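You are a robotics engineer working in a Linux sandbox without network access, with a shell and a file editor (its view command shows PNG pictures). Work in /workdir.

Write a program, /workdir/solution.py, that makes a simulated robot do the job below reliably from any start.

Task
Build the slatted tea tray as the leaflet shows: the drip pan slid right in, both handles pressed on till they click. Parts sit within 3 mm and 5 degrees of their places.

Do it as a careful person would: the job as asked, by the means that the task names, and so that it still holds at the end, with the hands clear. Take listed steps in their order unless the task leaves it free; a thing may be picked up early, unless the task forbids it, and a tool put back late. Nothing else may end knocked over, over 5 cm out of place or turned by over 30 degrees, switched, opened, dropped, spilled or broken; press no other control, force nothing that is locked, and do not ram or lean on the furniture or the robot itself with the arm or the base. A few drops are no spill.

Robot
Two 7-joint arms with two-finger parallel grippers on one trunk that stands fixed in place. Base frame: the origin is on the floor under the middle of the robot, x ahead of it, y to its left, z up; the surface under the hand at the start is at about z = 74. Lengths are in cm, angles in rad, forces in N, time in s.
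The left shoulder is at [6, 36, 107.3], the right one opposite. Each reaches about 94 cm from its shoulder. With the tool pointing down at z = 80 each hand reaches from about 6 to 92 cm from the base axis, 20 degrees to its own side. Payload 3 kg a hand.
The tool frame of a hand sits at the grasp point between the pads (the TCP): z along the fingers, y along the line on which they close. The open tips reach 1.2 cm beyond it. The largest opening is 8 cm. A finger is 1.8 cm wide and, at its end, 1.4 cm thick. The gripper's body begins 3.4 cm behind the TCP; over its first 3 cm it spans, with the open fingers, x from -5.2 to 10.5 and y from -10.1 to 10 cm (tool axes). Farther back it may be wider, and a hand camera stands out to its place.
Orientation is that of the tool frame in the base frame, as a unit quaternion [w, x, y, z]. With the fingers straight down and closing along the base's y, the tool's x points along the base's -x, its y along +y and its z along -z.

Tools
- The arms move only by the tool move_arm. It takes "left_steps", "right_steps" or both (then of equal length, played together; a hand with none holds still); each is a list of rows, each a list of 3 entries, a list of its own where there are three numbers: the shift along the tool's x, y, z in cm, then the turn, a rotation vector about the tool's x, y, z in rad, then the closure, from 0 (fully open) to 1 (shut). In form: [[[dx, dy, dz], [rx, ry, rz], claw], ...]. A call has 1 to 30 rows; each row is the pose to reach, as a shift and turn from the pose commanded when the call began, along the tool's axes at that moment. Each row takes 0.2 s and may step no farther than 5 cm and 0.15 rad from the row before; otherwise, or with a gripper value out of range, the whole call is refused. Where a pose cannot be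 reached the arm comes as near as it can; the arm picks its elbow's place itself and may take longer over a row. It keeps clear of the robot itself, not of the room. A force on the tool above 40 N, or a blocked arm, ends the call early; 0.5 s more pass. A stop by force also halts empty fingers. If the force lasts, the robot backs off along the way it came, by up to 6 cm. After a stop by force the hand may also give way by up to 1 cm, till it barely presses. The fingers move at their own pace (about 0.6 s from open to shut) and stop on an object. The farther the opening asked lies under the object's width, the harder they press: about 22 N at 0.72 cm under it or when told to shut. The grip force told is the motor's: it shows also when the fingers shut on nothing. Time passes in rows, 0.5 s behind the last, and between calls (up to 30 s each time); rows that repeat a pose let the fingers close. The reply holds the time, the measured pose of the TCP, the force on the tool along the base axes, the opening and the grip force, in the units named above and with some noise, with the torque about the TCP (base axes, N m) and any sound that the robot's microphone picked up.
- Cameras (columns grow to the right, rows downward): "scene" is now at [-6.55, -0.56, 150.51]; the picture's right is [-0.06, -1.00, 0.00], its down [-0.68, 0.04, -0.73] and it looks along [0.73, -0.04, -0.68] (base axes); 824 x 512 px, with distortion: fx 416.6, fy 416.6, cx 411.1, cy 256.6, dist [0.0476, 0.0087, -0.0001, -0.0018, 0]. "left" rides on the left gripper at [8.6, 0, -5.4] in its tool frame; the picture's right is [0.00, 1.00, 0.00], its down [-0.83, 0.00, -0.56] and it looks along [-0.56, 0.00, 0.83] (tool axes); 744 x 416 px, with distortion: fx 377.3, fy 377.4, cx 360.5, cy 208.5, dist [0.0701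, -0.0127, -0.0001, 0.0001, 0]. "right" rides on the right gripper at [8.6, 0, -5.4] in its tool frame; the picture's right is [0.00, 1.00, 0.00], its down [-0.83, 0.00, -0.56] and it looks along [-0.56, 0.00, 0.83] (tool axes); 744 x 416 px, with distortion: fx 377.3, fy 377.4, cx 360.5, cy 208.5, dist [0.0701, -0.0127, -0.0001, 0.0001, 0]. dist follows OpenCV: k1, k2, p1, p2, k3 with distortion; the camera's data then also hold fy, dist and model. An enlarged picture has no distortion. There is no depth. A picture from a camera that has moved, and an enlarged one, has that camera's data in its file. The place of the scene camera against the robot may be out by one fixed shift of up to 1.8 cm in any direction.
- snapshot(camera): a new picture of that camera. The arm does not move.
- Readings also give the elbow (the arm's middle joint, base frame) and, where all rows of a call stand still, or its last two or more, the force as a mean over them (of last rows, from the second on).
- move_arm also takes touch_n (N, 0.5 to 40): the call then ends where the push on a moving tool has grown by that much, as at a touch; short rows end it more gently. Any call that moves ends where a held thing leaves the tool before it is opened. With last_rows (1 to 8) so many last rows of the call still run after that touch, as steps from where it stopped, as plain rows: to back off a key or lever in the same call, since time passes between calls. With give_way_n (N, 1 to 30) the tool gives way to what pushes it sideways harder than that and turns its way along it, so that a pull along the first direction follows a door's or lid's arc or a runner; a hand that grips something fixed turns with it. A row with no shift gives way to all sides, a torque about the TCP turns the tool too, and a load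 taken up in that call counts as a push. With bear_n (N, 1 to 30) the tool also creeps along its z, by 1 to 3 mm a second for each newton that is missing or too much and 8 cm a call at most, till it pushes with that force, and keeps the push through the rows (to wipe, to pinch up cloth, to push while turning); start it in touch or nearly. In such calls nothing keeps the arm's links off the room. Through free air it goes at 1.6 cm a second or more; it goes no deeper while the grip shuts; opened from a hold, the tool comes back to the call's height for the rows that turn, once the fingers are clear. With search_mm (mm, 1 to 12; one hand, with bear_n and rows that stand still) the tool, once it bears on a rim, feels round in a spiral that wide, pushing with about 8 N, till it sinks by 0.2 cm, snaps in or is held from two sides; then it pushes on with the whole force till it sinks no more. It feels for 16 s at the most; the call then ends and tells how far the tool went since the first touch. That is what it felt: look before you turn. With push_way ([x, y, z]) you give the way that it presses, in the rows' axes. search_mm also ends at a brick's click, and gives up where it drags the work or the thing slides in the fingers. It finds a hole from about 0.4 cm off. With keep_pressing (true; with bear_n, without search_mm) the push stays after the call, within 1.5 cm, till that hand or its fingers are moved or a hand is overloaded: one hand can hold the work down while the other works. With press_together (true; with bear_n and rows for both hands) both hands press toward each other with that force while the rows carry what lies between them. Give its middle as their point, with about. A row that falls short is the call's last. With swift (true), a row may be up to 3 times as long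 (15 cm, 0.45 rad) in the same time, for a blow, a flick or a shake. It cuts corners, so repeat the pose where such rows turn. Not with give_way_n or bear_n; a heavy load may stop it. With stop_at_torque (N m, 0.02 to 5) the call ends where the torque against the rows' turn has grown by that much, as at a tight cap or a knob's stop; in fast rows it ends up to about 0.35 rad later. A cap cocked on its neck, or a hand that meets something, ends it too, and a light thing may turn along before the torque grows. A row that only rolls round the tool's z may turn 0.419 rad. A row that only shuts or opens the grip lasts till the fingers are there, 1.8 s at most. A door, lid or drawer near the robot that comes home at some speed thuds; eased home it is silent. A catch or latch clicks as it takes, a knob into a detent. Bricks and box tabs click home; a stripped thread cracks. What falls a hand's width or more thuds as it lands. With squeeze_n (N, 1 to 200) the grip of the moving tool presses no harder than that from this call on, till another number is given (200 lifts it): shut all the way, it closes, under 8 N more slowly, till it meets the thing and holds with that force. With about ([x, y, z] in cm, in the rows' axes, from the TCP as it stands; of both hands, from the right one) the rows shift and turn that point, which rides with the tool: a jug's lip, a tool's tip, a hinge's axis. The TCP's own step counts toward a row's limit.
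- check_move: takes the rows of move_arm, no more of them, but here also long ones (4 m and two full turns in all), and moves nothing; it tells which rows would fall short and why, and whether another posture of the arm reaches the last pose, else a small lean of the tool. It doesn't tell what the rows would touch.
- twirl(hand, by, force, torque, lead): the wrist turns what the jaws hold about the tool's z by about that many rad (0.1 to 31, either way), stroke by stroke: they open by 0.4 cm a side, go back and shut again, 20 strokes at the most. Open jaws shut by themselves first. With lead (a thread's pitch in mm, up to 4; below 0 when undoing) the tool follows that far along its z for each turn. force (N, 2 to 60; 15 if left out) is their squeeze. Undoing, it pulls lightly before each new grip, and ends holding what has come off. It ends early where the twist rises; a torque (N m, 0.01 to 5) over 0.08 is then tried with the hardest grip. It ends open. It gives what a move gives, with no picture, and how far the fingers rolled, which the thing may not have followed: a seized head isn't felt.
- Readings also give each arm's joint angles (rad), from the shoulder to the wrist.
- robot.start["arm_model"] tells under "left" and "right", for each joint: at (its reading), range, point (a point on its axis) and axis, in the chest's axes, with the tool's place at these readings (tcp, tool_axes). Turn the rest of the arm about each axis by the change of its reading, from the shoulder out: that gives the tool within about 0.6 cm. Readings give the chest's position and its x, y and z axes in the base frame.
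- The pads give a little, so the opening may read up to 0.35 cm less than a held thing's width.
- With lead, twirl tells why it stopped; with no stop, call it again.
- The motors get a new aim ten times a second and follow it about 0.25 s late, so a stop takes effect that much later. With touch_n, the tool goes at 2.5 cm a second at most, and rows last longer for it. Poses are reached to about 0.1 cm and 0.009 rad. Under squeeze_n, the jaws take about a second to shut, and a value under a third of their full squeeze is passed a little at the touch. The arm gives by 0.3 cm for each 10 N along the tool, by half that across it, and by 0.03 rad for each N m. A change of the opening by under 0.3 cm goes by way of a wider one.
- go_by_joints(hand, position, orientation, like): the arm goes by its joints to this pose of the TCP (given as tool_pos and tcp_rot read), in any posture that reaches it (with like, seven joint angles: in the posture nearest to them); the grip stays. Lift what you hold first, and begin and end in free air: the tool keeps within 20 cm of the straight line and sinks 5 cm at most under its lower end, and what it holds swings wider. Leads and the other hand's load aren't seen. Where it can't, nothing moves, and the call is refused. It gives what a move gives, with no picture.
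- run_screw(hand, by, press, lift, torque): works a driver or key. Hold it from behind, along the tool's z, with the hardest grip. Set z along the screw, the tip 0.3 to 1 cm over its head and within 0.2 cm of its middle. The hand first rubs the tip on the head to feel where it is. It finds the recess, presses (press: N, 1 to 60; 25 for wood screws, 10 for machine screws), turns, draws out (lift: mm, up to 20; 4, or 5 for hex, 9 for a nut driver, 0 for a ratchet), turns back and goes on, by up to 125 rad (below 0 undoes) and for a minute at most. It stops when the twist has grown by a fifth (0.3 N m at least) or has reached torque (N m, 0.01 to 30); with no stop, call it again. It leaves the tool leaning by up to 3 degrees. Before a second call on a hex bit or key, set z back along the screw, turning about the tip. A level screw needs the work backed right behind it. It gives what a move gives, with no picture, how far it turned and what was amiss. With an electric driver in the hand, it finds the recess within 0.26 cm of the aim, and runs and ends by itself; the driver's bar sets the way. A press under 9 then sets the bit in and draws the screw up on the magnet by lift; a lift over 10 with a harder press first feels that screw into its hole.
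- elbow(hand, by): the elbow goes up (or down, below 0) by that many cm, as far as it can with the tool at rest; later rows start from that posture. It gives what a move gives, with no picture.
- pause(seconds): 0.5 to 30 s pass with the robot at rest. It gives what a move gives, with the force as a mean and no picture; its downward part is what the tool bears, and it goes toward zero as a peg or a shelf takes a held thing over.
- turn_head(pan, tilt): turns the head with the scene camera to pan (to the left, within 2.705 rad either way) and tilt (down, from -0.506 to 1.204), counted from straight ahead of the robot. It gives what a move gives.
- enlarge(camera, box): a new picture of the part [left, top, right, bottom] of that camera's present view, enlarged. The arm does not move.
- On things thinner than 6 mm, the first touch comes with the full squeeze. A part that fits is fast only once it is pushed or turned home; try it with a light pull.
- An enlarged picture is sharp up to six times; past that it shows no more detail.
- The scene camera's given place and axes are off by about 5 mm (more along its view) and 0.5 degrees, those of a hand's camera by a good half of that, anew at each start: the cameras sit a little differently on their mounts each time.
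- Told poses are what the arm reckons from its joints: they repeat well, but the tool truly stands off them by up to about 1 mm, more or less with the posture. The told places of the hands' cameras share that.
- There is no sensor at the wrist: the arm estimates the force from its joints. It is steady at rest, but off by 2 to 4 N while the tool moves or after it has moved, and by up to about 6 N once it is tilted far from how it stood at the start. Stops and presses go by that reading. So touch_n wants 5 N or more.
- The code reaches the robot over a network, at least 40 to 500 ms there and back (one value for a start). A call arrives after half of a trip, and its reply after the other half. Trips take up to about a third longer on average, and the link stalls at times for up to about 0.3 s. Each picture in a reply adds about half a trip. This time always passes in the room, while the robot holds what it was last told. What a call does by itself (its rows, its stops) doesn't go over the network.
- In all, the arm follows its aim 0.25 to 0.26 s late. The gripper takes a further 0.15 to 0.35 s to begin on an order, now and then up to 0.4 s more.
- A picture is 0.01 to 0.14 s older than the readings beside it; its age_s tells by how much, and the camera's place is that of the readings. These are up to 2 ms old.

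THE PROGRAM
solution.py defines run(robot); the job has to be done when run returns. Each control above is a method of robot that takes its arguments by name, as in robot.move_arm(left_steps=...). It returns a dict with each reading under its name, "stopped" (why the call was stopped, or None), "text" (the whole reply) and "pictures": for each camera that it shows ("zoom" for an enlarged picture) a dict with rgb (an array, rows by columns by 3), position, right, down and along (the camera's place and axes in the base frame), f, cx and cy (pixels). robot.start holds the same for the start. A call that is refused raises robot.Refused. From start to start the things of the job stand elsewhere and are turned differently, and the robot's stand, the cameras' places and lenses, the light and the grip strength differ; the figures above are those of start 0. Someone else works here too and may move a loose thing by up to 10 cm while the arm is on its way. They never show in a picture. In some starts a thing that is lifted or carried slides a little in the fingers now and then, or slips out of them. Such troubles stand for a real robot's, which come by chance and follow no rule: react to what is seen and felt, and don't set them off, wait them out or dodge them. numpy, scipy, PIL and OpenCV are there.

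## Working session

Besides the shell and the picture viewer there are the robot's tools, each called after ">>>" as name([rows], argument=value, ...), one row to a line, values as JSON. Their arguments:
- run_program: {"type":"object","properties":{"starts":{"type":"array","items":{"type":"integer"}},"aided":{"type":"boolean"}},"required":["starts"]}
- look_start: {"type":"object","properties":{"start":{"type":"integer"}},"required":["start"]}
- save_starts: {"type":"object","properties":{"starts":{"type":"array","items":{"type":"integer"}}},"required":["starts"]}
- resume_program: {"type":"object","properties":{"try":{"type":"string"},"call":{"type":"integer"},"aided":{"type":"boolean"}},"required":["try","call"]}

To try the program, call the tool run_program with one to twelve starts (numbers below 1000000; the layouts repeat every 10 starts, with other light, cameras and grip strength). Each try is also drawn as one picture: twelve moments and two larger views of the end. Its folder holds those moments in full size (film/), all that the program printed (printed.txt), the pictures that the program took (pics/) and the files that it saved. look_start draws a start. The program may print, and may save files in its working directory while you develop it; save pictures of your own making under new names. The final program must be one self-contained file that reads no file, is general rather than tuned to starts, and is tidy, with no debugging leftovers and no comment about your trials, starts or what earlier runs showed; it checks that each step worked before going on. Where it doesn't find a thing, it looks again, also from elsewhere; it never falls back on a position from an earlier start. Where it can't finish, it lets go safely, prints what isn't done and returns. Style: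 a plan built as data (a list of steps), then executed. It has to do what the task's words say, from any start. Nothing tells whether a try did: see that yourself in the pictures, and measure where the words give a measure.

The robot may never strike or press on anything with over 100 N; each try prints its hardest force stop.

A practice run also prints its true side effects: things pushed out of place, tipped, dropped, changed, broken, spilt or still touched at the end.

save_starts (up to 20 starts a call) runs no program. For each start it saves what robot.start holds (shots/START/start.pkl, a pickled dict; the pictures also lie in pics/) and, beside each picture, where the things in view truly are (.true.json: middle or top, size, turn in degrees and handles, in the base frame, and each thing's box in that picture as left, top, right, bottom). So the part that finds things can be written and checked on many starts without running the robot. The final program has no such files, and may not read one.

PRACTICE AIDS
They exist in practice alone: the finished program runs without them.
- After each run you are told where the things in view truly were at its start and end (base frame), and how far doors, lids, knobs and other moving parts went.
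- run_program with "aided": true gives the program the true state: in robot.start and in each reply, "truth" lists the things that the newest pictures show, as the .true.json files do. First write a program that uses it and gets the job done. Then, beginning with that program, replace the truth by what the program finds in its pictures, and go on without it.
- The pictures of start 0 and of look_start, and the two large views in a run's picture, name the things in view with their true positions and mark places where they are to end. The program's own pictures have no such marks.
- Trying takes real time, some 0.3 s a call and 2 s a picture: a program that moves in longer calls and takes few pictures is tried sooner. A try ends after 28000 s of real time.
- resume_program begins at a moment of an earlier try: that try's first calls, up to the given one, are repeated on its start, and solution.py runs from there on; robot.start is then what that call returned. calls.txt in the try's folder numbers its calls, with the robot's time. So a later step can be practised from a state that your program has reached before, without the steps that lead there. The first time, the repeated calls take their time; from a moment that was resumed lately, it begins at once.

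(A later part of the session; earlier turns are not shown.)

```bash
cd /workdir && sed -n 1,520p solution.py
```

```text
"""Build the slatted tea tray: drip pan, bearers, dark slats, pale slats, handles.

Lengths are in cm and angles in degrees. A pose is a 4 x 4 matrix; a part's own axes have their
origin under its middle, x along its length and z up.
"""
import collections
import contextlib
import copy
import functools
import itertools
from dataclasses import dataclass

import cv2
import numpy as np
from scipy import ndimage, optimize, spatial
from scipy.spatial.transform import Rotation

inv = np.linalg.inv
X, Y, Z, ROLL, PITCH, YAW = range(6)


# ---------------------------------------------------------------- poses

def rigid(x=0.0, y=0.0, z=0.0, roll=0.0, pitch=0.0, yaw=0.0):
    pose = np.eye(4)
    pose[:3, :3] = Rotation.from_euler("xyz", (roll, pitch, yaw), degrees=True).as_matrix()
    pose[:3, 3] = x, y, z
    return pose


def stack_of(values):
    """Many poses at once, from rows of six numbers."""
    poses = np.tile(np.eye(4), (len(values), 1, 1))
    poses[:, :3, :3] = Rotation.from_euler("xyz", values[:, ROLL:], degrees=True).as_matrix()
    poses[:, :3, 3] = values[:, :ROLL]
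    return poses


def numbers(pose):
    """The six numbers from which rigid() makes this pose."""
    return np.r_[pose[:3, 3], Rotation.from_matrix(pose[:3, :3]).as_euler("xyz", degrees=True)]


def carry(pose, points):
    """The points as a pose, or as each of a stack of poses, places them."""
    return np.asarray(points, float) @ np.swapaxes(pose[..., :3, :3], -1, -2) + pose[..., None, :3, 3]


def raised(pose, height):
    return rigid(z=height) @ pose


def at_height(pose, height):
    return raised(pose, height - pose[Z, 3])


def heading(pose):
    return np.degrees(np.arctan2(pose[..., 1, 0], pose[..., 0, 0]))


def wrap(angle):
    return (angle + 180.0) % 360.0 - 180.0


def apart(a, b):
    """Level distance between two poses."""
    return np.linalg.norm(a[..., :2, 3] - b[..., :2, 3], axis=-1)


def turn_between(a, b):
    return np.abs(wrap(heading(a) - heading(b)))


def tilted(point, **angles):
    """A turn about the given point."""
    return rigid(*point) @ rigid(**angles) @ inv(rigid(*point))


def box(x0, x1, y0, y1, z0, z1):
    return np.sort([[x0, y0, z0], [x1, y1, z1]], axis=0)


def around(blocks):
    return np.array([blocks[:, 0].min(0), blocks[:, 1].max(0)])


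def corners(block):
    return np.array(list(itertools.product(*block.T)))


def underside(block, spacing):
    """Points that cover the bottom of a box."""
    x, y = (np.linspace(a, b, int((b - a) / spacing) + 2) for a, b in block.T[:2])
    return np.array([(a, b, block[0, Z]) for a in x for b in y])


def hull(points):
    return cv2.convexHull(np.ascontiguousarray(points[:, :2], np.float32))[:, 0]


def passages(boxes, points, ways):
    """At what share of its way the line from each point enters and leaves each box."""
    ways = np.where(np.abs(ways) < 1e-9, 1e-9, ways)[:, None]
    a, b = (boxes[:, 0] - points[:, None]) / ways, (boxes[:, 1] - points[:, None]) / ways
    return np.minimum(a, b).max(2), np.maximum(a, b).min(2)


def crosses(boxes, points, eye, start=0.0):
    """Which of the sight lines from points to eye meet one of the boxes, beyond the share start."""
    enter, leave = passages(boxes, points, eye - points)
    return ((enter < leave) & (leave > start) & (enter < 1.0)).any(1)


# ---------------------------------------------------------------- the parts of the kit

class Shape:
    """A part as a union of boxes, with points along its edges for fitting it to pictures.

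    wood: boxes in the part's colour; turned: round posts in that colour, of which only the foot is fitted;
    tin: boxes of which only the top rim is fitted; extra: pieces that only take up room.
    """

    def __init__(self, colour, wood, turned=(), tin=(), extra=(), bevel=0.04, spacing=0.25):
        self.colour, self.period = colour, 360.0 if tin else 180.0
        self.coloured = np.array([*wood, *turned], float)
        self.boxes = np.array([*wood, *turned, *tin, *extra], float)
        self.bounds, self.body = around(self.boxes), around(self.boxes[:len(self.boxes) - len(extra)])
        self.opaque = np.array([*wood, *turned, *(block * (1.0, 1.0, 0.05) for block in tin)], float)
        self.upright = np.eye(4)
        edges = [self._edges(block, bevel, spacing) for block in wood]
        edges += [self._foot(block, spacing) for block in turned] + [self._rim(block, spacing) for block in tin]
        self.points, self.along, self.outward = (np.concatenate(e) for e in zip(*edges))

    @functools.cache
    def rolled(self, roll):
        """The shape as it lies after a roll about its length; its upright tells where the part's own axes went."""
        low, high = np.sort(carry(rigid(roll=roll), self.bounds), axis=0)
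        other, pose = copy.copy(self), rigid(0.0, -(low[Y] + high[Y]) / 2, -low[Z], roll)
        for name in ("boxes", "coloured", "opaque", "bounds", "body"):
            setattr(other, name, np.sort(carry(pose, getattr(self, name)), axis=-2))
        other.along, other.outward = self.along @ pose[:3, :3].T, self.outward @ pose[:3, :3].T
        other.points, other.upright = carry(pose, self.points), pose
        other.period = 360.0 if roll == 90 and len(self.boxes) > 1 else 180.0
        return other

    def _edges(self, block, bevel, spacing):
        points, along, outward = [], [], []
        for axis in range(3):
            a, b = np.eye(3)[(axis + 1) % 3], np.eye(3)[(axis + 2) % 3]
            count = max(1, int((block[1, axis] - block[0, axis]) / spacing))
            share = np.outer((np.arange(count) + 0.5) / count, np.eye(3)[axis])
            sides = np.array([a + b, a - b, b - a, -a - b])
            for corner in (0 * a, a, b, a + b):
                line = block[0] + (share + corner) * (block[1] - block[0])
                probes = (line[:, None] + 0.02 * sides)[:, :, None]
                solid = ((probes > self.boxes[:, 0]) & (probes < self.boxes[:, 1])).all(3).any(2)
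                edge = solid.sum(1) % 2 == 1
                out = -(solid[edge] @ sides) / np.sqrt(2)
                points.append(line[edge] - 0.41 * bevel * out * (solid[edge].sum(1) == 1)[:, None])
                along.append(np.tile(np.eye(3)[axis], (edge.sum(), 1)))
                outward.append(out)
        return np.concatenate(points), np.concatenate(along), np.concatenate(outward)

    @staticmethod
    def _foot(block, spacing):
        radius = np.ptp(block[:, X]) / 2
        angles = np.arange(0.0, 2 * np.pi, spacing / radius / 2)
        out, along = (np.c_[np.cos(a), np.sin(a), 0 * a] for a in (angles, angles + np.pi / 2))
        return (*block.mean(0)[:2], block[0, Z]) + radius * out, along, (out - (0, 0, 1)) / np.sqrt(2)

    @staticmethod
    def _rim(block, spacing):
        (x0, y0, _), (x1, y1, top) = block
        ends = [((x, y0 + 1), (x, y1 - 1)) for x in (x0, x1)] + [((x0 + 1, y1), (x1 - 1, y1))]
        lines = [np.linspace(a, b, int(np.hypot(*np.subtract(b, a)) / spacing / 2)) for a, b in ends]
        flat = np.concatenate(lines)
        along = np.concatenate([np.tile(np.eye(3)[k], (len(line), 1)) for k, line in zip((1, 1, 0), lines)])
        return np.c_[flat, np.full(len(flat), top)], along, np.tile([0.0, 0.0, 1.0], (len(flat), 1))


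WALL_TOP, DOWEL_TOP, FLOOR_TOP, POCKET_FLOOR = 5.2, 6.2, 0.5, 2.6
BEARER_Y, DOWEL_X, DOWEL_Y = 4.2, 9.85, 2.5
BEARER_HEIGHT, NOTCH_FLOOR, SLAT_HEIGHT, HANDLE_HEIGHT = 1.75, 1.0, 1.6, 3.0
NOTCH_X = [2.8 * (k - 2.5) for k in range(6)]


def frame_shape():
    wood = [box(-10.65, 10.65, -8, 8, 0, FLOOR_TOP), box(-9.05, 9.05, 6.8, 8, FLOOR_TOP, WALL_TOP),
            box(-9.05, 9.05, -8, -6.8, 2.55, WALL_TOP)]
    for s in (-1, 1):
        wood += [box(9.75 * s, 10.65 * s, -8, 8, FLOOR_TOP, WALL_TOP),
                 box(9.05 * s, 9.75 * s, -8, 8, FLOOR_TOP, 2.55),
                 box(8.0 * s, 9.05 * s, -8, 6.8, FLOOR_TOP, 2.55)]
        wood += [box(9.05 * s, 9.75 * s, y0, y1, 2.55, WALL_TOP)
                 for y0, y1 in ((-8, -4.91), (-3.49, 3.49), (4.91, 8))]
    dowels = [box(x - 0.33, x + 0.33, y - 0.33, y + 0.33, WALL_TOP, DOWEL_TOP)
              for x in (-DOWEL_X, DOWEL_X) for y in (-DOWEL_Y, DOWEL_Y)]
    return Shape("frame", wood, extra=dowels, spacing=0.35)


def bearer_shape():
    ends = [-9.69] + [x + s * 0.71 for x in NOTCH_X for s in (-1, 1)] + [9.69]
    teeth = [box(a, b, -0.65, 0.65, NOTCH_FLOOR, BEARER_HEIGHT) for a, b in zip(ends[::2], ends[1::2])]
    return Shape("pale", [box(-9.69, 9.69, -0.65, 0.65, 0, NOTCH_FLOOR)] + teeth, spacing=0.2)


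SLAT = [box(-6.7, 6.7, -0.65, 0.65, 0, SLAT_HEIGHT)]
SHAPES = {
    "frame": frame_shape(),
    "pan": Shape("pale", [box(-8.6, 8.6, -0.6, 0.6, 0, 2.6)], tin=[box(-7.86, 7.86, 0.6, 15.2, 0, 1.8)],
                 extra=[box(-0.85, 0.85, -2.6, -0.6, 0.45, 2.15)]),
    "bearer": bearer_shape(),
    "dark slat": Shape("dark", SLAT, spacing=0.15),
    "pale slat": Shape("pale", SLAT, spacing=0.15),
    "handle": Shape("pale", [box(-3.8, 3.8, -0.7, 0.7, 1.6, HANDLE_HEIGHT)],
                    turned=[box(x - 0.7, x + 0.7, -0.7, 0.7, 0, 1.6) for x in (-DOWEL_Y, DOWEL_Y)],
                    bevel=0.2, spacing=0.12),
}
ROLLS = {"frame": (), "pan": (), "bearer": (90, 180), "dark slat": (90,), "pale slat": (90,), "handle": (90, 180)}


@dataclass(eq=False)
class Part:
    kind: str
    pose: np.ndarray
    roll: int = 0       # 90 if it lies on its side, 180 if on its back

    @property
    def shape(self):
        return SHAPES[self.kind].rolled(self.roll) if self.roll else SHAPES[self.kind]

    def at(self, pose):
        return Part(self.kind, pose, self.roll)

    def solid(self):
        return self.pose, self.shape.boxes

    def overlaps(self, other, margin=0.0):
        return cv2.intersectConvexConvex(self.outline(margin), other.outline())[0] > 0

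    def resembles(self, other, within):
        return self.kind == other.kind and apart(self.pose, other.pose) < within

    def outline(self, margin=0.0):
        """The corners of its footprint on the table."""
        return hull(carry(self.pose, corners(self.shape.bounds + margin * np.array([[-1.0], [1.0]]))))


# ---------------------------------------------------------------- seeing

HUES = {"pale": (39, 70), "frame": (-10, 38), "dark": (-15, 20)}


def ramp(value, low, high):
    return np.clip((value - low) / (high - low), 0.0, 1.0)


class View:
    """One picture, with its camera's pose and maps of where it shows each kind of wood."""

    def __init__(self, picture, mount=np.eye(4), shift=np.zeros(3), white=None, fingers=()):
        self.told = np.eye(4)
        axes = np.stack([picture["right"], picture["down"], picture["along"]], axis=1)
        self.told[:3, :3], self.told[:3, 3] = Rotation.from_matrix(axes).as_matrix(), picture["position"]
        self.pose, self.fingers = rigid(*shift) @ self.told @ mount, fingers
        self.focal, self.centre = picture["f"], np.array([picture["cx"], picture["cy"]])
        self.lens = picture.get("dist", (0.0, 0.0))
        self.size = np.array(picture["rgb"].shape[1::-1])
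        rgb = picture["rgb"].astype(np.float32)
        self.light = cv2.GaussianBlur(np.log(rgb + 12), (0, 0), 0.8)
        smooth = np.log(cv2.GaussianBlur(rgb, (0, 0), 0.9) + 14)
        self.tint = np.dstack([smooth[..., 0] - smooth[..., 1], smooth[..., 1] - smooth[..., 2]])
        self.white = self._table_tint() if white is None else white
        a, b = (self.tint - self.white).transpose(2, 0, 1)
        self.vivid, hue = np.hypot(a, b), np.degrees(np.arctan2(b, a))
        self.wood = {name: (ramp(self.vivid, 0.11, 0.22) * ramp(hue, low - 4, low + 4)
                            * ramp(hue, high + 4, high - 4)).astype(np.float32)
                     for name, (low, high) in HUES.items()}

    def _table_tint(self):
        """The table top is grey, so its tint is the camera's colour cast."""
        x, y = np.mgrid[57:92:1.0, -45:20:1.0]
        spots = self.pixels(np.c_[x.ravel(), y.ravel(), np.full(x.size, 74.0)])
        u, v = spots[self.shows(spots)].astype(int).T
        tints = self.tint[v, u]
        greyer = tints[tints.sum(1) <= np.percentile(tints.sum(1), 70)]
        return np.median(greyer, axis=0)

    def project(self, points):
        """Pixels of points that are given in the camera's axes."""
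        flat = points[:, :2] / np.maximum(points[:, 2:], 0.5)
        square = np.minimum((flat ** 2).sum(1, keepdims=True), 2.5)
        return flat * (1 + self.lens[0] * square + self.lens[1] * square ** 2) * self.focal + self.centre

    def pixels(self, points):
        return self.project(carry(inv(self.pose), points))

    def shows(self, pixels, margin=3):
        return ((pixels > margin) & (pixels < self.size - 1 - margin)).all(1)

    @staticmethod
    def read(image, pixels):
        pixels = pixels.astype(np.float32)
        return cv2.remap(image, pixels[..., 0], pixels[..., 1], cv2.INTER_LINEAR,
                         borderMode=cv2.BORDER_REPLICATE)

    def silhouette(self, part, grow=0):
        """Where the picture would show the part's wood."""
        mask = np.zeros(self.size[::-1], np.uint8)
        for block in part.shape.coloured:
            spots = self.pixels(carry(part.pose, corners(block)))
            cv2.fillConvexPoly(mask, cv2.convexHull(np.round(spots).astype(np.int32)), 1)
        return cv2.dilate(mask, np.ones((2 * grow + 1,) * 2, np.uint8))


class Edges:
    """The edge points of a shape that a view shows, and what the picture holds across each."""

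    def __init__(self, view, shape, in_camera, blockers):
        eye = inv(in_camera)[:3, 3]
        points = carry(in_camera, shape.points)
        seen = np.flatnonzero(view.shows(view.project(points)) & (points[:, 2] > 1.0))
        lifted = shape.points[seen] + 0.12 * shape.outward[seen]
        clear = ~crosses(shape.boxes, lifted, eye)
        for pose, boxes in [*blockers, *view.fingers]:
            into = inv(pose) @ view.pose @ in_camera
            clear &= ~crosses(boxes, carry(into, lifted), carry(into, [eye])[0])
        self.view, self.colour, seen = view, shape.colour, seen[clear]
        self.points, along = shape.points[seen], shape.along[seen]
        self.crosswise = np.abs(along[:, X]) < 0.7
        self.pixels = self.at(in_camera)
        step = view.project(carry(in_camera, self.points + 0.01 * along)) - self.pixels
        self.tangent = step / (np.linalg.norm(step, axis=1, keepdims=True) + 1e-9)
        self.normal = self.tangent @ [[0.0, 1.0], [-1.0, 0.0]]
        self.cm_per_pixel = points[seen, 2] / view.focal
        across = np.cross(along, self.points - eye)
        across /= np.linalg.norm(across, axis=1, keepdims=True) + 1e-9
        shift = view.project(carry(in_camera, self.points + 0.01 * across)) - self.pixels
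        across *= np.sign((shift * self.normal).sum(1))[:, None]
        before, after = (crosses(shape.coloured, self.points + s * across, eye, -9.0) for s in (-0.15, 0.15))
        self.side = after.astype(float) - before

    def __len__(self):
        return len(self.points)

    def at(self, in_camera):
        return self.view.project(carry(in_camera, self.points))

    def offsets(self, in_camera):
        """How far across its edge each point lies, in pixels, with the shape at another pose."""
        return ((self.at(in_camera) - self.pixels) * self.normal).sum(1)

    def _lines(self, image, steps):
        line = self.pixels[:, None] + self.normal[:, None] * steps[:, None]
        return sum(self.view.read(image, line + s * self.tangent[:, None]) for s in (-1.5, 0.0, 1.5)) / 3

    def contrast(self, reach):
        """Edge strength across each point at half-pixel steps, from -reach to reach."""
        line = self._lines(self.view.light, np.arange(-2 * reach - 1, 2 * reach + 2) / 2)
        change = line[:, 2:] - line[:, :-2]
        grey = change.mean(2)
        return np.sqrt(grey ** 2 + 4 * ((change - grey[..., None]) ** 2).sum(2))

    def border(self, reach, width=2):
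        """How well the wood's colour ends across each point of the outline, at the same steps."""
        line = self._lines(self.view.wood[self.colour], np.arange(-2 * (reach + width), 2 * (reach + width) + 1) / 2)
        return (line[:, 4 * width:] - line[:, :-4 * width]) * self.side[:, None]

    def nearest(self, reach):
        """The offset of the likeliest picture edge within reach of each point, and its weight."""
        strength = self.contrast(reach + 1)
        steps = np.arange(-2 * reach - 1, 2 * reach + 2) / 2
        left, mid, right = strength[:, :-2], strength[:, 1:-1], strength[:, 2:]
        peaks = (mid >= left) & (mid > right)
        best = np.argmax(peaks * mid * np.exp(-0.5 * (steps / reach) ** 2), axis=1)
        left, mid, right, found = (a[np.arange(len(best)), best] for a in (left, mid, right, peaks))
        offset = steps[best] + 0.25 * (left - right) / np.minimum(left - 2 * mid + right, -1e-6)
        return offset * found, found * ramp(mid, 0.015, 0.08)


def nudge(axis, amount):
    return rigid(*(amount * np.eye(6)[axis]))


def search(view, shape, pose, spans, blockers=()):
    """The pose, within spans {axis: size} of the given one, whose edges suit the picture best."""
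    axes, sizes = list(spans), np.array(list(spans.values()), float)
    grid = np.array(list(itertools.product(np.linspace(-1, 1, 9), repeat=len(axes))))
    for _ in range(4):
        in_camera = inv(view.pose) @ pose
        edges = Edges(view, shape, in_camera, blockers)
        if len(edges) < 12:
            break
        slopes = np.array([edges.offsets(in_camera @ nudge(a, s / 20)) * 20 for a, s in zip(axes, sizes)])
        pitch = np.percentile(np.abs(slopes).sum(0), 70) / 4
        reach = int(min(np.abs(slopes).sum(0).max(), 110)) + 2
        merit = 0.6 * ramp(edges.contrast(reach), 0.015, 0.09) + edges.border(reach, int(max(2, pitch / 2)))
        merit = ndimage.gaussian_filter1d(ndimage.maximum_filter1d(merit, int(pitch) + 1), 0.6 * pitch + 0.5)
        index = np.clip(np.round(2 * (grid @ slopes + reach)).astype(int), 0, 4 * reach)
        best = grid[np.argmax(merit[np.arange(len(edges)), index].mean(1) - 0.004 * (grid ** 2).sum(1))]
        pose = pose @ rigid(*(np.eye(6)[axes].T @ (best * sizes)))
        if pitch < 2.0:
            break
        sizes = sizes / 2.5
    return pose


def adjust(views, shape, in_camera, spreads, blockers=(), reaches=(4, 3, 2, 2), guess=0.0):
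    """Fit numbers v, each expected within its spread of 0, so that in_camera(view, v) suits the views."""
    spreads = np.asarray(spreads, float)
    values = np.zeros(len(spreads)) + guess
    for reach in reaches:
        slopes, misses, weights, scales = [], [], [], []
        for view in views:
            edges = Edges(view, shape, in_camera(view, values), blockers)
            if len(edges) < 12:
                continue
            offset, weight = edges.nearest(reach)
            rows = [edges.offsets(in_camera(view, values + 0.02 * s)) / 0.02 for s in np.diag(spreads)]
            slopes.append(np.array(rows).T)
            misses.append(offset)
            weights.append(weight * 25 / max(weight.sum(), 50))
            scales.append(np.hypot(0.6, 0.012 / edges.cm_per_pixel))
        if not slopes:
            break
        slope, miss, weight, scale = (np.concatenate(a) for a in (slopes, misses, weights, scales))
        change = np.zeros(len(spreads))
        for _ in range(4):
            trust = weight / (scale ** 2 + (miss - slope @ change) ** 2 * 2 / reach)
            change = np.linalg.solve((slope.T * trust) @ slope + np.eye(len(spreads)),
                                     (slope.T * trust) @ miss - values / spreads)
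        values = values + change * spreads
    return values


def refine(view, shape, pose, spreads, blockers=(), reaches=(4, 3, 2, 2)):
    """The pose fitted to the picture's edges along the axes in spreads {axis: expected error}."""
    basis = np.eye(6)[list(spreads)].T
    values = adjust([view], shape, lambda v, x: inv(v.pose) @ pose @ rigid(*(basis @ x)),
                    list(spreads.values()), blockers, reaches)
    return pose @ rigid(*(basis @ values))


@dataclass
class Likeness:
    """How well a picture bears a pose out; each share runs from 0 to 1."""
    edges: float = 0.0
    outline: float = 0.0
    ends: float = 0.0
    crosswise: float = 0.0      # as edges, but only of those that run across the part's length
    count: int = 0

    @property
    def fit(self):
        return (self.edges + self.outline) / 2

    @property
    def score(self):
        return (self.edges + self.outline + self.ends) / 3


def likeness(view, shape, pose, blockers=()):
    edges = Edges(view, shape, inv(view.pose) @ pose, blockers)
    if len(edges) < 12:
        return Likeness()
    offset, weight = edges.nearest(3)
    close = weight * (np.abs(offset) < np.hypot(1.2, 0.05 / edges.cm_per_pixel))
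    border, rim = edges.border(0, 3)[:, 0], edges.side != 0
    tip = shape.coloured[:, 1, X].max() - 0.12
    ends = [border[rim & (s * edges.points[:, X] > tip)] for s in (-1, 1)]
    ends = [end.mean() for end in ends if len(end) > 2]
    outline = border[rim].mean() if rim.any() else 0.0
    crosswise = np.average(close, weights=edges.crosswise + 0.02) * edges.crosswise.any()
    return Likeness(close.mean(), outline, min(ends, default=outline), crosswise, len(edges))


def fit_lying(view, part, within, blockers=(), turn=8.0, rise=0.0):
    """A part fitted to a picture as it lies level, near where it is taken to be; rise is the doubt in its height."""
    upward = {Z: rise} if rise else {}
    pose = search(view, part.shape, part.pose, {X: within, Y: within, YAW: turn, **upward}, blockers)
    pose = refine(view, part.shape, pose, {X: 0.5, Y: 0.5, YAW: 3.0, **upward}, blockers)
    return part.at(pose), likeness(view, part.shape, pose, blockers)


def fit_held(views, shape, pose, depth):
    """How a part has slid in the fingers from the pose that it should have in the last view, and how well that suits.

    The hand has moved between the views, so only the part's own edges stay in place in them.
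    depth: how far the part could sink and still be held.
    """
    in_camera, best, merit = inv(views[-1].pose) @ pose, np.zeros(6), 0.0
    end_shows = Edges(views[-1], shape, in_camera, ()).crosswise.any()

    def toll(slide):
        return (np.abs(slide[[X, Z, PITCH]]) > (0.28, 0.28, 2.0)) @ (0.04, 0.06, 0.1)

    def placed(slide):
        return in_camera @ tilted((0, 0, 1.4), pitch=slide[PITCH]) @ rigid(*slide[:PITCH], 0.0, slide[YAW])

    starts = [np.array([x, 0.0, -z, 0.0, pitch, 0.0]) for x in (0.0, -0.3, 0.3, -0.6, 0.6, -0.9, 0.9)
              for z in np.arange(0.0, depth, 0.5) for pitch in (0.0, -6.0, 6.0)]
    for start in sorted(starts, key=toll):
        if merit < 0.95 - toll(start):
            slide = start + adjust(views, shape, lambda view, v: placed(start + v), (0.2, 0.1, 0.12, 0.3, 0.6, 0.3),
                                   reaches=(12, 8, 5, 3, 2))
            slide[Z] = max(slide[Z], -depth)
            likes = [likeness(view, shape, view.pose @ placed(slide)) for view in views]
            suits = np.mean([(like.edges, like.crosswise if end_shows else like.edges) for like in likes]) - toll(slide)
            best, merit = max((best, merit), (slide, suits), key=lambda pair: pair[1])
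    return best, merit


def calibrate(views, frame):
    """How a hand camera truly sits, and where the frame stands, from views of the frame from several sides."""
    marks, spreads = corners(frame.shape.body), np.array([0.4] * 6 + [0.6, 0.6, 1.0])
    seen = [view.pixels(carry(fit_lying(view, frame, 2.0, turn=3.0, rise=1.0)[0].pose, marks)) for view in views]

    def placed(v):
        return frame.pose @ rigid(v[6], v[7], yaw=v[8])
```

```bash
cd /workdir && sed -n 520,1000p solution.py
```

```text
    def in_camera(view, v):
        return inv(view.told @ rigid(*v[:6])) @ placed(v)

    def misses(v):
        pixels = [view.project(carry(in_camera(view, v), marks)) for view in views]
        return np.r_[v / spreads, np.subtract(pixels, seen).ravel() / 6]

    guess = optimize.least_squares(misses, np.zeros(9), loss="soft_l1").x
    values = adjust(views, frame.shape, in_camera, spreads, reaches=(8, 6, 4, 3, 2, 2), guess=guess)
    return rigid(*values[:6]), frame.at(placed(values))


class Ground:
    """The table seen from straight above, as maps over a grid of the base's x and y."""
    STEP, LOW, HIGH = 0.25, np.array([46.0, -66.0]), np.array([104.0, 46.0])

    def __init__(self, view, level):
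        self.view, self.level = view, level
        self.x, self.y = np.mgrid[self.LOW[0]:self.HIGH[0]:self.STEP, self.LOW[1]:self.HIGH[1]:self.STEP]

    def flat(self, image, height=0.0):
        """A map of an image of the view, for what lies at that height over the table."""
        spots = self.view.pixels(np.c_[self.x.ravel(), self.y.ravel(), np.full(self.x.size, self.level + height)])
        return self.view.read(image, spots.reshape(*self.x.shape, 2)) * self.view.shows(spots).reshape(self.x.shape)

    def cells(self, outline):
        mask = np.zeros(self.x.shape, np.uint8)
        cv2.fillConvexPoly(mask, np.round((outline - self.LOW) / self.STEP).astype(np.int32)[:, ::-1], 1)
        return mask > 0

    def under(self, cells, points):
        """What a map holds under each point."""
        index = np.round((points[..., :2] - self.LOW) / self.STEP).astype(int)
        return cells[index[..., 0].clip(0, cells.shape[0] - 1), index[..., 1].clip(0, cells.shape[1] - 1)]

    def top_and_leaflet(self, parts):
        """The table top, which is plain grey, and the bright card that stands on it."""
        grey = self.flat(self.view.light.mean(2))
        plain = (self.flat(cv2.GaussianBlur(self.view.vivid, (0, 0), 1.0)) < 0.11) & (grey > 0)
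        grey -= np.median(grey[plain])
        trend = np.stack([np.ones_like(grey), self.x, self.y], axis=-1)
        covered = np.any([self.cells(part.outline(4.0)) for part in parts if "slat" not in part.kind], axis=0)
        for _ in range(2):
            patch = ndimage.binary_opening(plain & (np.abs(grey) < 0.2), iterations=2)
            patch &= largest(patch | covered)
            grey = grey - trend @ np.linalg.lstsq(trend[patch], grey[patch], rcond=None)[0]
        top = self.cells(hull(np.c_[self.x[patch], self.y[patch]]))
        bright = (grey > 0.19) & ndimage.binary_erosion(top, iterations=8) & ~covered
        card = ndimage.binary_opening(bright, iterations=2)
        return top, self.cells(hull(np.c_[self.x[card], self.y[card]])) if card.sum() > 400 else card

    def other_wood(self, parts):
        """Where there is wood that the parts do not account for."""
        known = sum(self.view.silhouette(part, 3) for part in parts) > 0
        wood = np.maximum(self.view.wood["pale"], self.view.wood["dark"]) * ~known
        return ndimage.binary_opening(self.flat(wood, 0.8) > 0.6, iterations=2)

    def _stamp(self, shape, pose, height):
        """Weights for a map: positive where the shape would show, negative beside it and off its ends."""
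        half, eye = int((np.abs(shape.coloured[..., :2]).max() * 1.25 + 4) / self.STEP), self.view.pose[:3, 3]
        inside = np.zeros((2 * half + 1,) * 2, np.uint8)
        for k in np.argsort(-np.linalg.norm(carry(pose, shape.boxes.mean(1)) - eye, axis=1)):
            rays = carry(pose, corners(shape.boxes[k])) - eye
            spots = (eye + rays * (self.level + height - eye[Z]) / rays[:, 2:] - pose[:3, 3])[:, 1::-1]
            spots = np.round(spots / self.STEP + half).astype(np.int32)
            cv2.fillConvexPoly(inside, cv2.convexHull(spots), int(k < len(shape.coloured)))
        gap = cv2.distanceTransform(1 - inside, cv2.DIST_L2, 3) * self.STEP
        along = np.abs(np.tensordot(pose[:2, 0], np.mgrid[-half:half + 1, -half:half + 1] * self.STEP, 1))
        ring, ends = (gap > 0.5) & (gap < 1.2), along > shape.coloured[..., X].max() + 0.4
        zones = (1.0, inside), (-0.5, ring & ~ends), (-0.5, ring & ends)
        return sum(weight * zone / max(zone.sum(), 1) for weight, zone in zones).astype(np.float32)

    def matches(self, image, shape, count, near):
        """Poses at which the image shows the shape as it would look near that place, best first."""
        height = shape.coloured[..., Z].mean()
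        filled, yaws = self.flat(image, height), np.arange(0.0, shape.period, 6.0)
        stamps = (self._stamp(shape, rigid(*near, self.level, yaw=yaw), height) for yaw in yaws)
        merits = [cv2.filter2D(filled, -1, stamp, borderType=cv2.BORDER_CONSTANT) for stamp in stamps]
        merit, turn = np.max(merits, axis=0), np.argmax(merits, axis=0)
        peaks = np.argwhere((merit == ndimage.maximum_filter(merit, 11)) & (merit > 0.42))
        peaks = sorted(map(tuple, peaks), key=lambda cell: -merit[cell])[:count]
        return [rigid(self.x[cell], self.y[cell], self.level, yaw=yaws[turn[cell]]) for cell in peaks]


def largest(mask):
    labels, _ = ndimage.label(mask)
    return mask & (labels == np.argmax(np.bincount(labels.ravel(), mask.ravel())))


def either_way(view, part, within, blockers=(), rise=0.0):
    """Fit a part that is not symmetric both ways round, and keep the way that suits better."""
    fits = [fit_lying(view, part.at(part.pose @ rigid(yaw=yaw)), within, blockers, rise=rise) for yaw in (0, 180)]
    return max(fits, key=lambda fit: fit[1].score)


def any_side_up(view, part, blockers=()):
    """Fit a part on whichever of its faces it lies."""
    fits = [fit_lying(view, part, 1.0, blockers, turn=5.0)]
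    if ROLLS[part.kind]:
        fits += [either_way(view, Part(part.kind, part.pose, roll), 2.0, blockers) for roll in (0, *ROLLS[part.kind])]
    # Upright and on its back, a part has much the same outline: a bearer is upright if notches show on top,
    # and a handle's round legs, which give weak edges, must not tell against it when they point up.
    notched = part.kind == "bearer" and any(like.crosswise > 0.72 for seen, like in fits if not seen.roll)
    on_back = 0.05 if part.kind == "handle" else -1.0 * notched
    return max(fits, key=lambda fit: fit[1].fit + 0.03 * (fit[0].roll == part.roll) + on_back * (fit[0].roll == 180))


def guess_frame(ground):
    """Rough poses of the frame, each good to within a half turn."""
    image, shape = ground.view.wood["frame"], SHAPES["frame"]
    places = [pose[:2, 3] for pose in ground.matches(image, shape, 1, (78.0, -12.0))]
    return [pose for place in places for pose in ground.matches(image, shape, 2, place)]


def slot_side(views, frame):
    """The frame, or the frame turned by half: as the views show the table through its slot, or not."""
    ways, vote = [frame, Part("frame", frame.pose @ rigid(yaw=180))], 0.0
    for view in views:
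        shown = [view.silhouette(way).astype(float) for way in ways]
        vote += ((shown[0] - shown[1]) * (view.wood["frame"] - 0.5)).sum()
    return ways[int(vote < 0)]


def find_loose(ground, wanted, known, near=(72.0, -10.0)):
    """The parts in wanted {kind: count} that lie on the table, apart from those known."""
    view, blockers, found = ground.view, [part.solid() for part in known], []
    taken = sum((view.silhouette(part, 1) for part in known), np.zeros(view.size[::-1])) > 0
    wanted, long = wanted.copy(), sorted(wanted.keys() - {"handle"})
    # A handle looks much like the end of a slat, so the long parts are accounted for first.
    for roll, kinds in itertools.product((0, 90, 180), (long, ["handle"])):
        models = [Part(kind, None, roll) for kind in kinds if wanted[kind] and roll in (0, *ROLLS[kind])]
        fits = [(either_way if model.shape.period > 180 else fit_lying)(view, model.at(pose), 1.2, blockers)
                for model in models
                for pose in ground.matches(view.wood[model.shape.colour] * ~taken, model.shape,
                                           2 * wanted[model.kind] + 4, near)]
        # A short part also suits a stretch of a longer one, so length counts too.
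        for part, like in sorted(fits, key=lambda fit: -fit[1].score - 0.03 * fit[0].shape.bounds[1, X]):
            own = view.silhouette(part) > 0
            clear = part.kind == "pan" or not any(part.overlaps(other) for other in known)
            if wanted[part.kind] and clear and like.score > 0.55 and taken[own].mean() < 0.4:
                found.append(part)
                wanted[part.kind] -= 1
                taken |= own
    return found


class Clues:
    """What a view tells of where there is wood of a colour that the known parts do not account for."""
    STEP = 3

    def __init__(self, view, colour, known, level):
        self.view = view
        v, u = np.mgrid[0:view.size[1]:self.STEP, 0:view.size[0]:self.STEP]
        rays = np.c_[(np.c_[u.ravel(), v.ravel()] - view.centre) / view.focal, np.ones(u.size)]
        depth = (level - view.pose[Z, 3]) / np.minimum(rays @ view.pose[Z, :3], -1e-3)
        alike = np.zeros(u.size, bool)
        solids = [(part.pose, part.shape.opaque,
                   len(part.shape.coloured) * ((part.shape.colour == "pale") == (colour == "pale"))) for part in known]
        solids += [(pose, boxes + [[-0.4], [0.4]], 0) for pose, boxes in view.fingers]
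        for pose, boxes, count_alike in solids:
            camera = inv(pose) @ view.pose
            enter, leave = passages(boxes, camera[None, :3, 3], rays @ camera[:3, :3].T)
            enter = np.where((enter < leave) & (enter > 0), enter, np.inf)
            alike = np.where(enter.min(1) < depth, enter.argmin(1) < count_alike, alike)
            depth = np.minimum(depth, enter.min(1))
        pixels = view.project(rays)
        wood = view.read(view.wood[colour], pixels.reshape(*u.shape, 2))
        worth = np.where(ndimage.binary_dilation(alike.reshape(u.shape), iterations=2), 0.3, 1.0)
        self.merits = (worth * wood - 1.2 * (1 - wood)) * view.shows(pixels, 5).reshape(u.shape)
        self.depth = depth.reshape(u.shape)

    def at(self, points):
        """Up to 1 where the view shows such wood, below 0 where it shows none, and 0 where the point is hidden."""
        seen = carry(inv(self.view.pose), points)
        cells = (seen[..., :2] / np.maximum(seen[..., 2:], 0.5) * self.view.focal + self.view.centre) / self.STEP
        u, v = np.moveaxis(np.round(cells).astype(int).clip(0, np.array(self.depth.shape[::-1]) - 1), -1, 0)
        return self.merits[v, u] * (seen[..., Z] < self.depth[v, u])


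def find_stray(clues, kind, spots):
    """The part, lying at any slant near the spots, that accounts best for the clues; and how well it does."""
    def merit(points):
        return np.mean([clue.at(points) for clue in clues], axis=0)

    seeds, dice, found = spots[merit(spots) > 0.4], np.random.default_rng(0), [(None, 0.0)]
    for roll in (0, *ROLLS[kind]) if kind == "handle" else (0,):
        if len(seeds) < 10:
            break
        shape = Part(kind, None, roll).shape
        middle = around(shape.coloured).mean(0)
        points = np.concatenate([underside(block, 0.9) + (0, 0, z) for block in shape.coloured + [[0.15], [-0.15]]
                                 for z in (0.0, np.ptp(block[:, Z]))]) - middle
        points = points[dice.permutation(len(points))[:90]]
        a, b = dice.choice(seeds, (2, 3000))
        x, y, z = (b - a).T
        values = np.c_[(a + b) / 2, 0 * x, -np.degrees(np.arctan2(z, np.hypot(x, y))), np.degrees(np.arctan2(y, x))]
        for spread in 0.88 ** np.arange(25):
            merits = merit(carry(stack_of(values), points)).mean(1)
            best = values[np.argsort(-merits)[:25]]
            steps = dice.normal(size=(600, 6)) * spread * (1.2, 1.2, 0.6, 0.0, 6.0, 8.0)
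            values = np.r_[best, best.repeat(24, axis=0) + steps]
        found.append((Part(kind, rigid(*best[0]) @ rigid(*-middle), roll), merits.max()))
    return max(found, key=lambda pair: pair[1])


# ---------------------------------------------------------------- the arms
# A hand's pose has its origin at the TCP, z up the fingers and y along the line on which they
# close; its camera rides on the -x side.

TOOL = np.diag([-1.0, 1.0, -1.0, 1.0])
TIP, WIDEST, TRAVEL_HEIGHT = 1.2, 8.0, 13.0


class Trouble(Exception):
    """Something did not go as it should, so the step has to be looked at afresh."""


def hand_boxes(opening):
    """The two fingers, which thicken toward their roots, and last the gripper's body."""
    fingers = [box(-0.95, 0.95, s * opening / 2, s * (opening / 2 + thick), low, high)
               for s in (-1, 1) for thick, low, high in ((1.4, -TIP, 0.8), (1.8, 0.8, 2.0), (2.6, 2.0, 3.4))]
    return np.array([*fingers, box(-10.5, 5.2, -10.1, 10.1, 3.4, 6.4)])


@functools.lru_cache
def hand_points(opening):
    """Points under the hand, and up the two sides of its body that overhang when it leans."""
    blocks = hand_boxes(opening)
    sides = itertools.product(blocks[-1, :, X], np.linspace(*blocks[-1, :, Y], 15), (4.9, 6.4, 7.9))
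    return np.concatenate([*(underside(block, 0.9) for block in blocks), list(sides)])


class Link:
    """The robot, with its latest readings and how often a snap fit was heard to take and to come loose."""

    def __init__(self, robot):
        self.robot, self.readings, self.snaps, self.pops = robot, dict(robot.start), 0, 0

    def call(self, control, **arguments):
        try:
            reply = getattr(self.robot, control)(**arguments)
        except self.robot.Refused as refusal:
            raise Trouble(f"{control} was refused: {refusal}") from refusal
        self.readings.update(reply)
        heard = str(reply.get("heard"))
        self.snaps += heard.count("snap")
        self.pops += heard.count("pop")
        return reply


class Arm:
    SPAN = 71.9                 # from shoulder to wrist, stretched out
    WRIST = 20.7, 8.8           # the wrist lies so far up the hand, and so far in toward the shoulder
    TWIST = -105.0, 190.0       # how far the hand turns from pointing outward
    RESTING = [0.0, -0.38, 0.0, 2.09, 0.0, 1.43, 0.0]
    ELBOW_OUT = [0.11, 0.38, 0.08, 2.03, -0.04, 0.74, 0.21]
    ELBOW_IN = [0.75, 0.45, -0.59, 2.02, 0.35, 0.77, -0.05]

    def __init__(self, link, side, posture):
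        self.link, self.side, self.posture = link, side, posture
        self.outer = 1 if side == "left" else -1
        self.shoulder = np.array([6.0, 36.0 * self.outer, link.readings["chest position"][Z]])
        self.ready = rigid(65.0, 25.0 * self.outer, 96.0)
        self.resting, self.claw, self.held_width = False, 0.0, None
        self.mount, self.white = np.eye(4), None
        self.door = -50.0           # how far to the right the hand may go
        self.aim = self.pose        # the commanded pose, from which the rows count

    def reading(self, name):
        return self.link.readings[f"{self.side}_{name}"]

    @property
    def pose(self):
        tool = rigid(*self.reading("tool_pos"))
        tool[:3, :3] = Rotation.from_quat(np.roll(self.reading("tcp_rot"), -1)).as_matrix()
        return tool @ TOOL

    @property
    def width(self):
        return self.reading("gripper_width")

    # -- what it can reach; these take one pose or a stack of them

    def outward(self, poses):
        way = (poses[..., :3, 3] - self.shoulder) * (1, 1, 0)
        return way / np.linalg.norm(way, axis=-1, keepdims=True)

    def bearing(self, poses):
        way = self.outward(poses)
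        return np.degrees(np.arctan2(way[..., Y], way[..., X]))

    def twist(self, poses):
        middle = np.mean(self.TWIST)
        return wrap(self.outer * (self.bearing(poses) - heading(poses)) - middle) + middle

    def slack(self, poses):
        """By how much the arm could stretch farther."""
        up = poses[..., :3, 2]
        way = poses[..., :3, 3] + self.WRIST[0] * up - self.shoulder
        along = (way * up).sum(-1)
        return self.SPAN - np.hypot(along, np.sqrt((way ** 2).sum(-1) - along ** 2) - self.WRIST[1])

    def leeway(self, poses):
        """How much farther right the hand could go: there the elbow nears the open door, and the hand the wall."""
        return poses[..., Y, 3] - self.door - 0.03 * np.maximum(self.twist(poses), 0.0)

    def manages(self, poses, slack=0.8):
        twist, leans_back = self.twist(poses), (poses[..., :3, 2] * self.outward(poses)).sum(-1)
        return ((self.slack(poses) > slack) & (twist > self.TWIST[0]) & (twist < self.TWIST[1])
                & (leans_back < 0.2) & (self.leeway(poses) > 0))

    def within_reach(self, pose, slack=0.6):
        pose = rigid(y=max(0.0, -1.5 - self.leeway(pose))) @ pose
        return rigid(*(1.05 * min(0.0, self.slack(pose) - slack) * self.outward(pose))) @ pose

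    # -- moving

    def line(self, start, goal, pace=4.0, pivot=np.eye(4), bow=0.0):
        """Poses from start to goal, one a row: the pivot goes straight, or bows toward the robot."""
        first, last = (numbers(pose @ pivot) for pose in (start, goal))
        last[YAW] = first[YAW] + (self.bearing(goal) - self.bearing(start)
                                  - self.outer * (self.twist(goal) - self.twist(start)))
        turns = np.abs(last - first)[ROLL:].sum() / min(7.5, 3.0 + 1.5 * pace)
        rows = int(max((np.linalg.norm((last - first)[:ROLL]) + 3 * bow) / pace, turns)) + 1
        way = np.linspace(first, last, rows + 1)
        way[:, X] -= bow * np.sin(np.linspace(0, np.pi, rows + 1))
        return [self.within_reach(rigid(*values) @ inv(pivot), 0.2) for values in way[1:]]

    def play(self, poses, **options):
        """Go through the poses; tells why the arm was stopped, if it was."""
        for first in range(0, len(poses), 26):
            steps = [TOOL @ inv(self.aim) @ pose @ TOOL for pose in poses[first:first + 26]]
            rows = [[step[:3, 3].tolist(), Rotation.from_matrix(step[:3, :3]).as_rotvec().tolist(), self.claw]
                    for step in steps]
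            stopped = self.link.call("move_arm", **{f"{self.side}_steps": rows}, **options)["stopped"]
            goal = poses[first + len(rows) - 1]
            miss = numbers(inv(goal) @ self.pose)
            self.aim = self.pose if stopped or "bear_n" in options else goal @ rigid(*(0.3 * miss))
            if self.held_width and self.width < self.held_width - min(0.5, self.held_width / 2):
                self.held_width = None
                raise Trouble("the part slipped out of the fingers")
            if stopped:
                return stopped
        return None

    def feel(self, *goals, pace=0.5, **options):
        """Go through the goals in straight lines; tells why the arm was stopped, if it was."""
        stops = [self.aim, *goals]
        return self.play([pose for a, b in zip(stops, goals) for pose in self.line(a, b, pace)], **options)

    def move(self, *goals, pace=4.0, **options):
        self.arrive(goals[-1], self.feel(*goals, pace=pace, **options))

    def arrive(self, goal, stopped):
        miss = inv(goal) @ self.pose
        if stopped or np.linalg.norm(miss[:3, 3]) > 1.0 or Rotation.from_matrix(miss[:3, :3]).magnitude() > 0.07:
            raise Trouble(f"the {self.side} hand did not get there ({stopped or 'it fell short'})")

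    def set_opening(self, opening):
        """The fingers go to this opening with the next rows."""
        self.claw, self.held_width = float(1.0 - opening / WIDEST), None

    def open(self, opening):
        self.set_opening(opening)
        self.play([self.aim])

    def shut_on(self, width, doubt=0.0):
        self.open(0.0)
        if not max(width - 0.3, width / 2) - doubt < self.width < width + 0.08 + doubt:
            raise Trouble(f"the fingers shut to {self.width:.2f} cm on what should be {width:.1f} cm wide")
        self.held_width = self.width

    def _swing(self, goal, posture):
        turn = np.roll(Rotation.from_matrix((goal @ TOOL)[:3, :3]).as_quat(), 1)
        reply = self.link.call("go_by_joints", hand=self.side, position=goal[:3, 3].tolist(),
                               orientation=turn.tolist(), like=posture)
        self.aim = self.pose if reply["stopped"] else goal
        self.arrive(goal, reply["stopped"])

    def travel(self, goal, height):
        """Take the empty hand to the goal by way of that height."""
        if self.resting:
            self._swing(self.ready, self.posture)
            self.resting = False
        ways = [at_height(pose, height) for pose in (self.aim, goal) if pose[Z, 3] < height - 0.5]
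        self.move(*ways, goal)

    def rest(self, height):
        """Draw the hand back, out of the scene camera's way."""
        if not self.resting:
            if self.pose[Z, 3] < self.ready[Z, 3] + 2.0:
                self.travel(self.ready, height)
            self._swing(rigid(50.0, 37.0 * self.outer, 122.0), self.RESTING)
            self.resting = True

    def look(self):
        picture = self.link.call("snapshot", camera=self.side)["pictures"][self.side]
        view = View(picture, self.mount, white=self.white, fingers=[(self.pose, hand_boxes(self.width)[:-1])])
        self.white = view.white
        return view


# ---------------------------------------------------------------- where to grip and where to put things

@dataclass(eq=False)
class Grip:
    """A way to hold a part: the hand's pose in the part's axes, as it comes to it and as it holds it."""
    taking: np.ndarray
    held: np.ndarray
    width: float
    opening: float
    cost: float


def grips_at(spot, width, opening, cost=0.0, pitches=(0,), rolls=(0,)):
    """Grips with the fingertips at the spot, either way round, upright or leaning."""
    return [Grip(spot @ rigid(yaw=yaw, pitch=pitch, roll=roll) @ rigid(z=TIP),
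                 spot @ rigid(yaw=yaw, pitch=pitch) @ rigid(z=TIP),
                 width, opening, cost + abs(pitch) / 20 + abs(roll) / 15)
            for yaw in (0, 180) for pitch in pitches for roll in rolls]


def bar_grips(tips, width, offsets=(), pitches=(0,), cost=0.0, rolls=(0, -9, 9)):
    return [grip for x in (0.0, *offsets, *np.negative(offsets))
            for grip in grips_at(rigid(x=x, z=tips), width, 2.6, cost + abs(x) / 5, pitches, rolls)]


PAN_SEAT = rigid(y=-8.6, z=FLOOR_TOP)
PAN_START = rigid(y=-16.6) @ PAN_SEAT
KNOB_SIDE, SLAT_TIPS, FRAME_TOLL = 2.2, 1.15, 1.2
LEANS = 0, -10, 10, -18, 18, 26, 33
STROKE = 7.5            # how far the fingertips go in a push
PANEL_GRIPS = [grip for x in (-KNOB_SIDE, KNOB_SIDE) for grip in grips_at(rigid(x=x, z=0.6), 1.2, 2.6)]
PINCHES = [grip for x in (-KNOB_SIDE, KNOB_SIDE) for grip in grips_at(rigid(x, -8.0, 1.9), 2.4, 4.2)]
BACK_WALL, FRONT_WALL = (grips_at(rigid(y=y, z=3.25), 1.2, 3.2) for y in (7.4, -7.4))
FITTING_GRIPS = {
    "pan": [grip for grip in PANEL_GRIPS if inv(grip.held)[X, 3] < 0],
    "bearer": bar_grips(0.65, 1.3),
    "dark slat": bar_grips(SLAT_TIPS, 1.3, rolls=(0,)),
    "pale slat": bar_grips(SLAT_TIPS, 1.3, rolls=(0,)),
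    "handle": bar_grips(1.7, 1.4),
}
SLAT_GRIPS = (bar_grips(0.35, 1.3, (2.0,), cost=-0.2) + bar_grips(0.7, 1.3, (2.0, 4.0, 5.5), LEANS)
              + bar_grips(0.95, 1.3, (2.0, 4.0, 5.5), cost=1.5))
SHIFTING_GRIPS = {
    "pan": PANEL_GRIPS + [grip for spot in (rigid(y=15.15), rigid(7.8, 6.0, yaw=90), rigid(-7.8, 6.0, yaw=90))
                          for grip in grips_at(raised(spot, 0.45), 0.3, 2.4, 1.0)],
    "bearer": bar_grips(0.65, 1.3, (2.8, 5.6), LEANS) + bar_grips(1.0, 1.3, (2.8, 5.6), cost=1.5),
    "dark slat": SLAT_GRIPS,
    "pale slat": SLAT_GRIPS,
    "handle": bar_grips(1.7, 1.4, (), LEANS),
}


@functools.cache
def shifting_grips(kind, roll):
    """Grips for moving a part; of those for a tipped part, the first is the one for rolling it back."""
    if not roll:
        return SHIFTING_GRIPS[kind]
    (_, near, _), (end, far, _) = around(SHAPES[kind].rolled(roll).coloured[:1 if kind == "handle" else None])
    places, play = ((0.0,), 0.7) if kind == "handle" else ((1.1 - end, -2.8, 0.0, 2.8, end - 1.1), 1.1)
    grips = [grip for x in places
             for grip in grips_at(rigid(x, (near + far) / 2, 0.45), far - near, far - near + play, 0.5, LEANS)]
    if kind == "handle":
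        grips.insert(0, grips_at(rigid(0.0, (near + far) / 2, 0.55, yaw=90), 2 * end, WIDEST, pitches=(-20,))[0])
    grips[0].cost = 0.0
    return grips


def stray_grips(part, heights, dice):
    """Wide grips for a part whose pose is known only roughly; the dice keep a failed one from being tried for ever."""
    if part.kind == "pan":
        return [grip for x in (-KNOB_SIDE, KNOB_SIDE) for grip in grips_at(rigid(x=x, z=1.0), 1.2, 3.2)]
    bar = part.shape.coloured[0]
    slant, reach = numbers(part.pose)[PITCH], 0.0 if part.kind == "handle" else bar[1, X] - 1.2
    return [grip for x in np.unique(np.linspace(-reach, reach, 9))
            for z, opening, roll in itertools.product(heights, (3.6, 2.7), (0, -15, 15))
            for grip in grips_at(rigid(x, bar[:, Y].mean(), bar[0, Z] + z), 1.7, opening,
                                 abs(x) / 3 + 4 * z + 3.6 - opening + dice.uniform(0.0, 0.8),
                                 {0, -18, 18, slant / 2, -slant / 2}, (roll,))]
```

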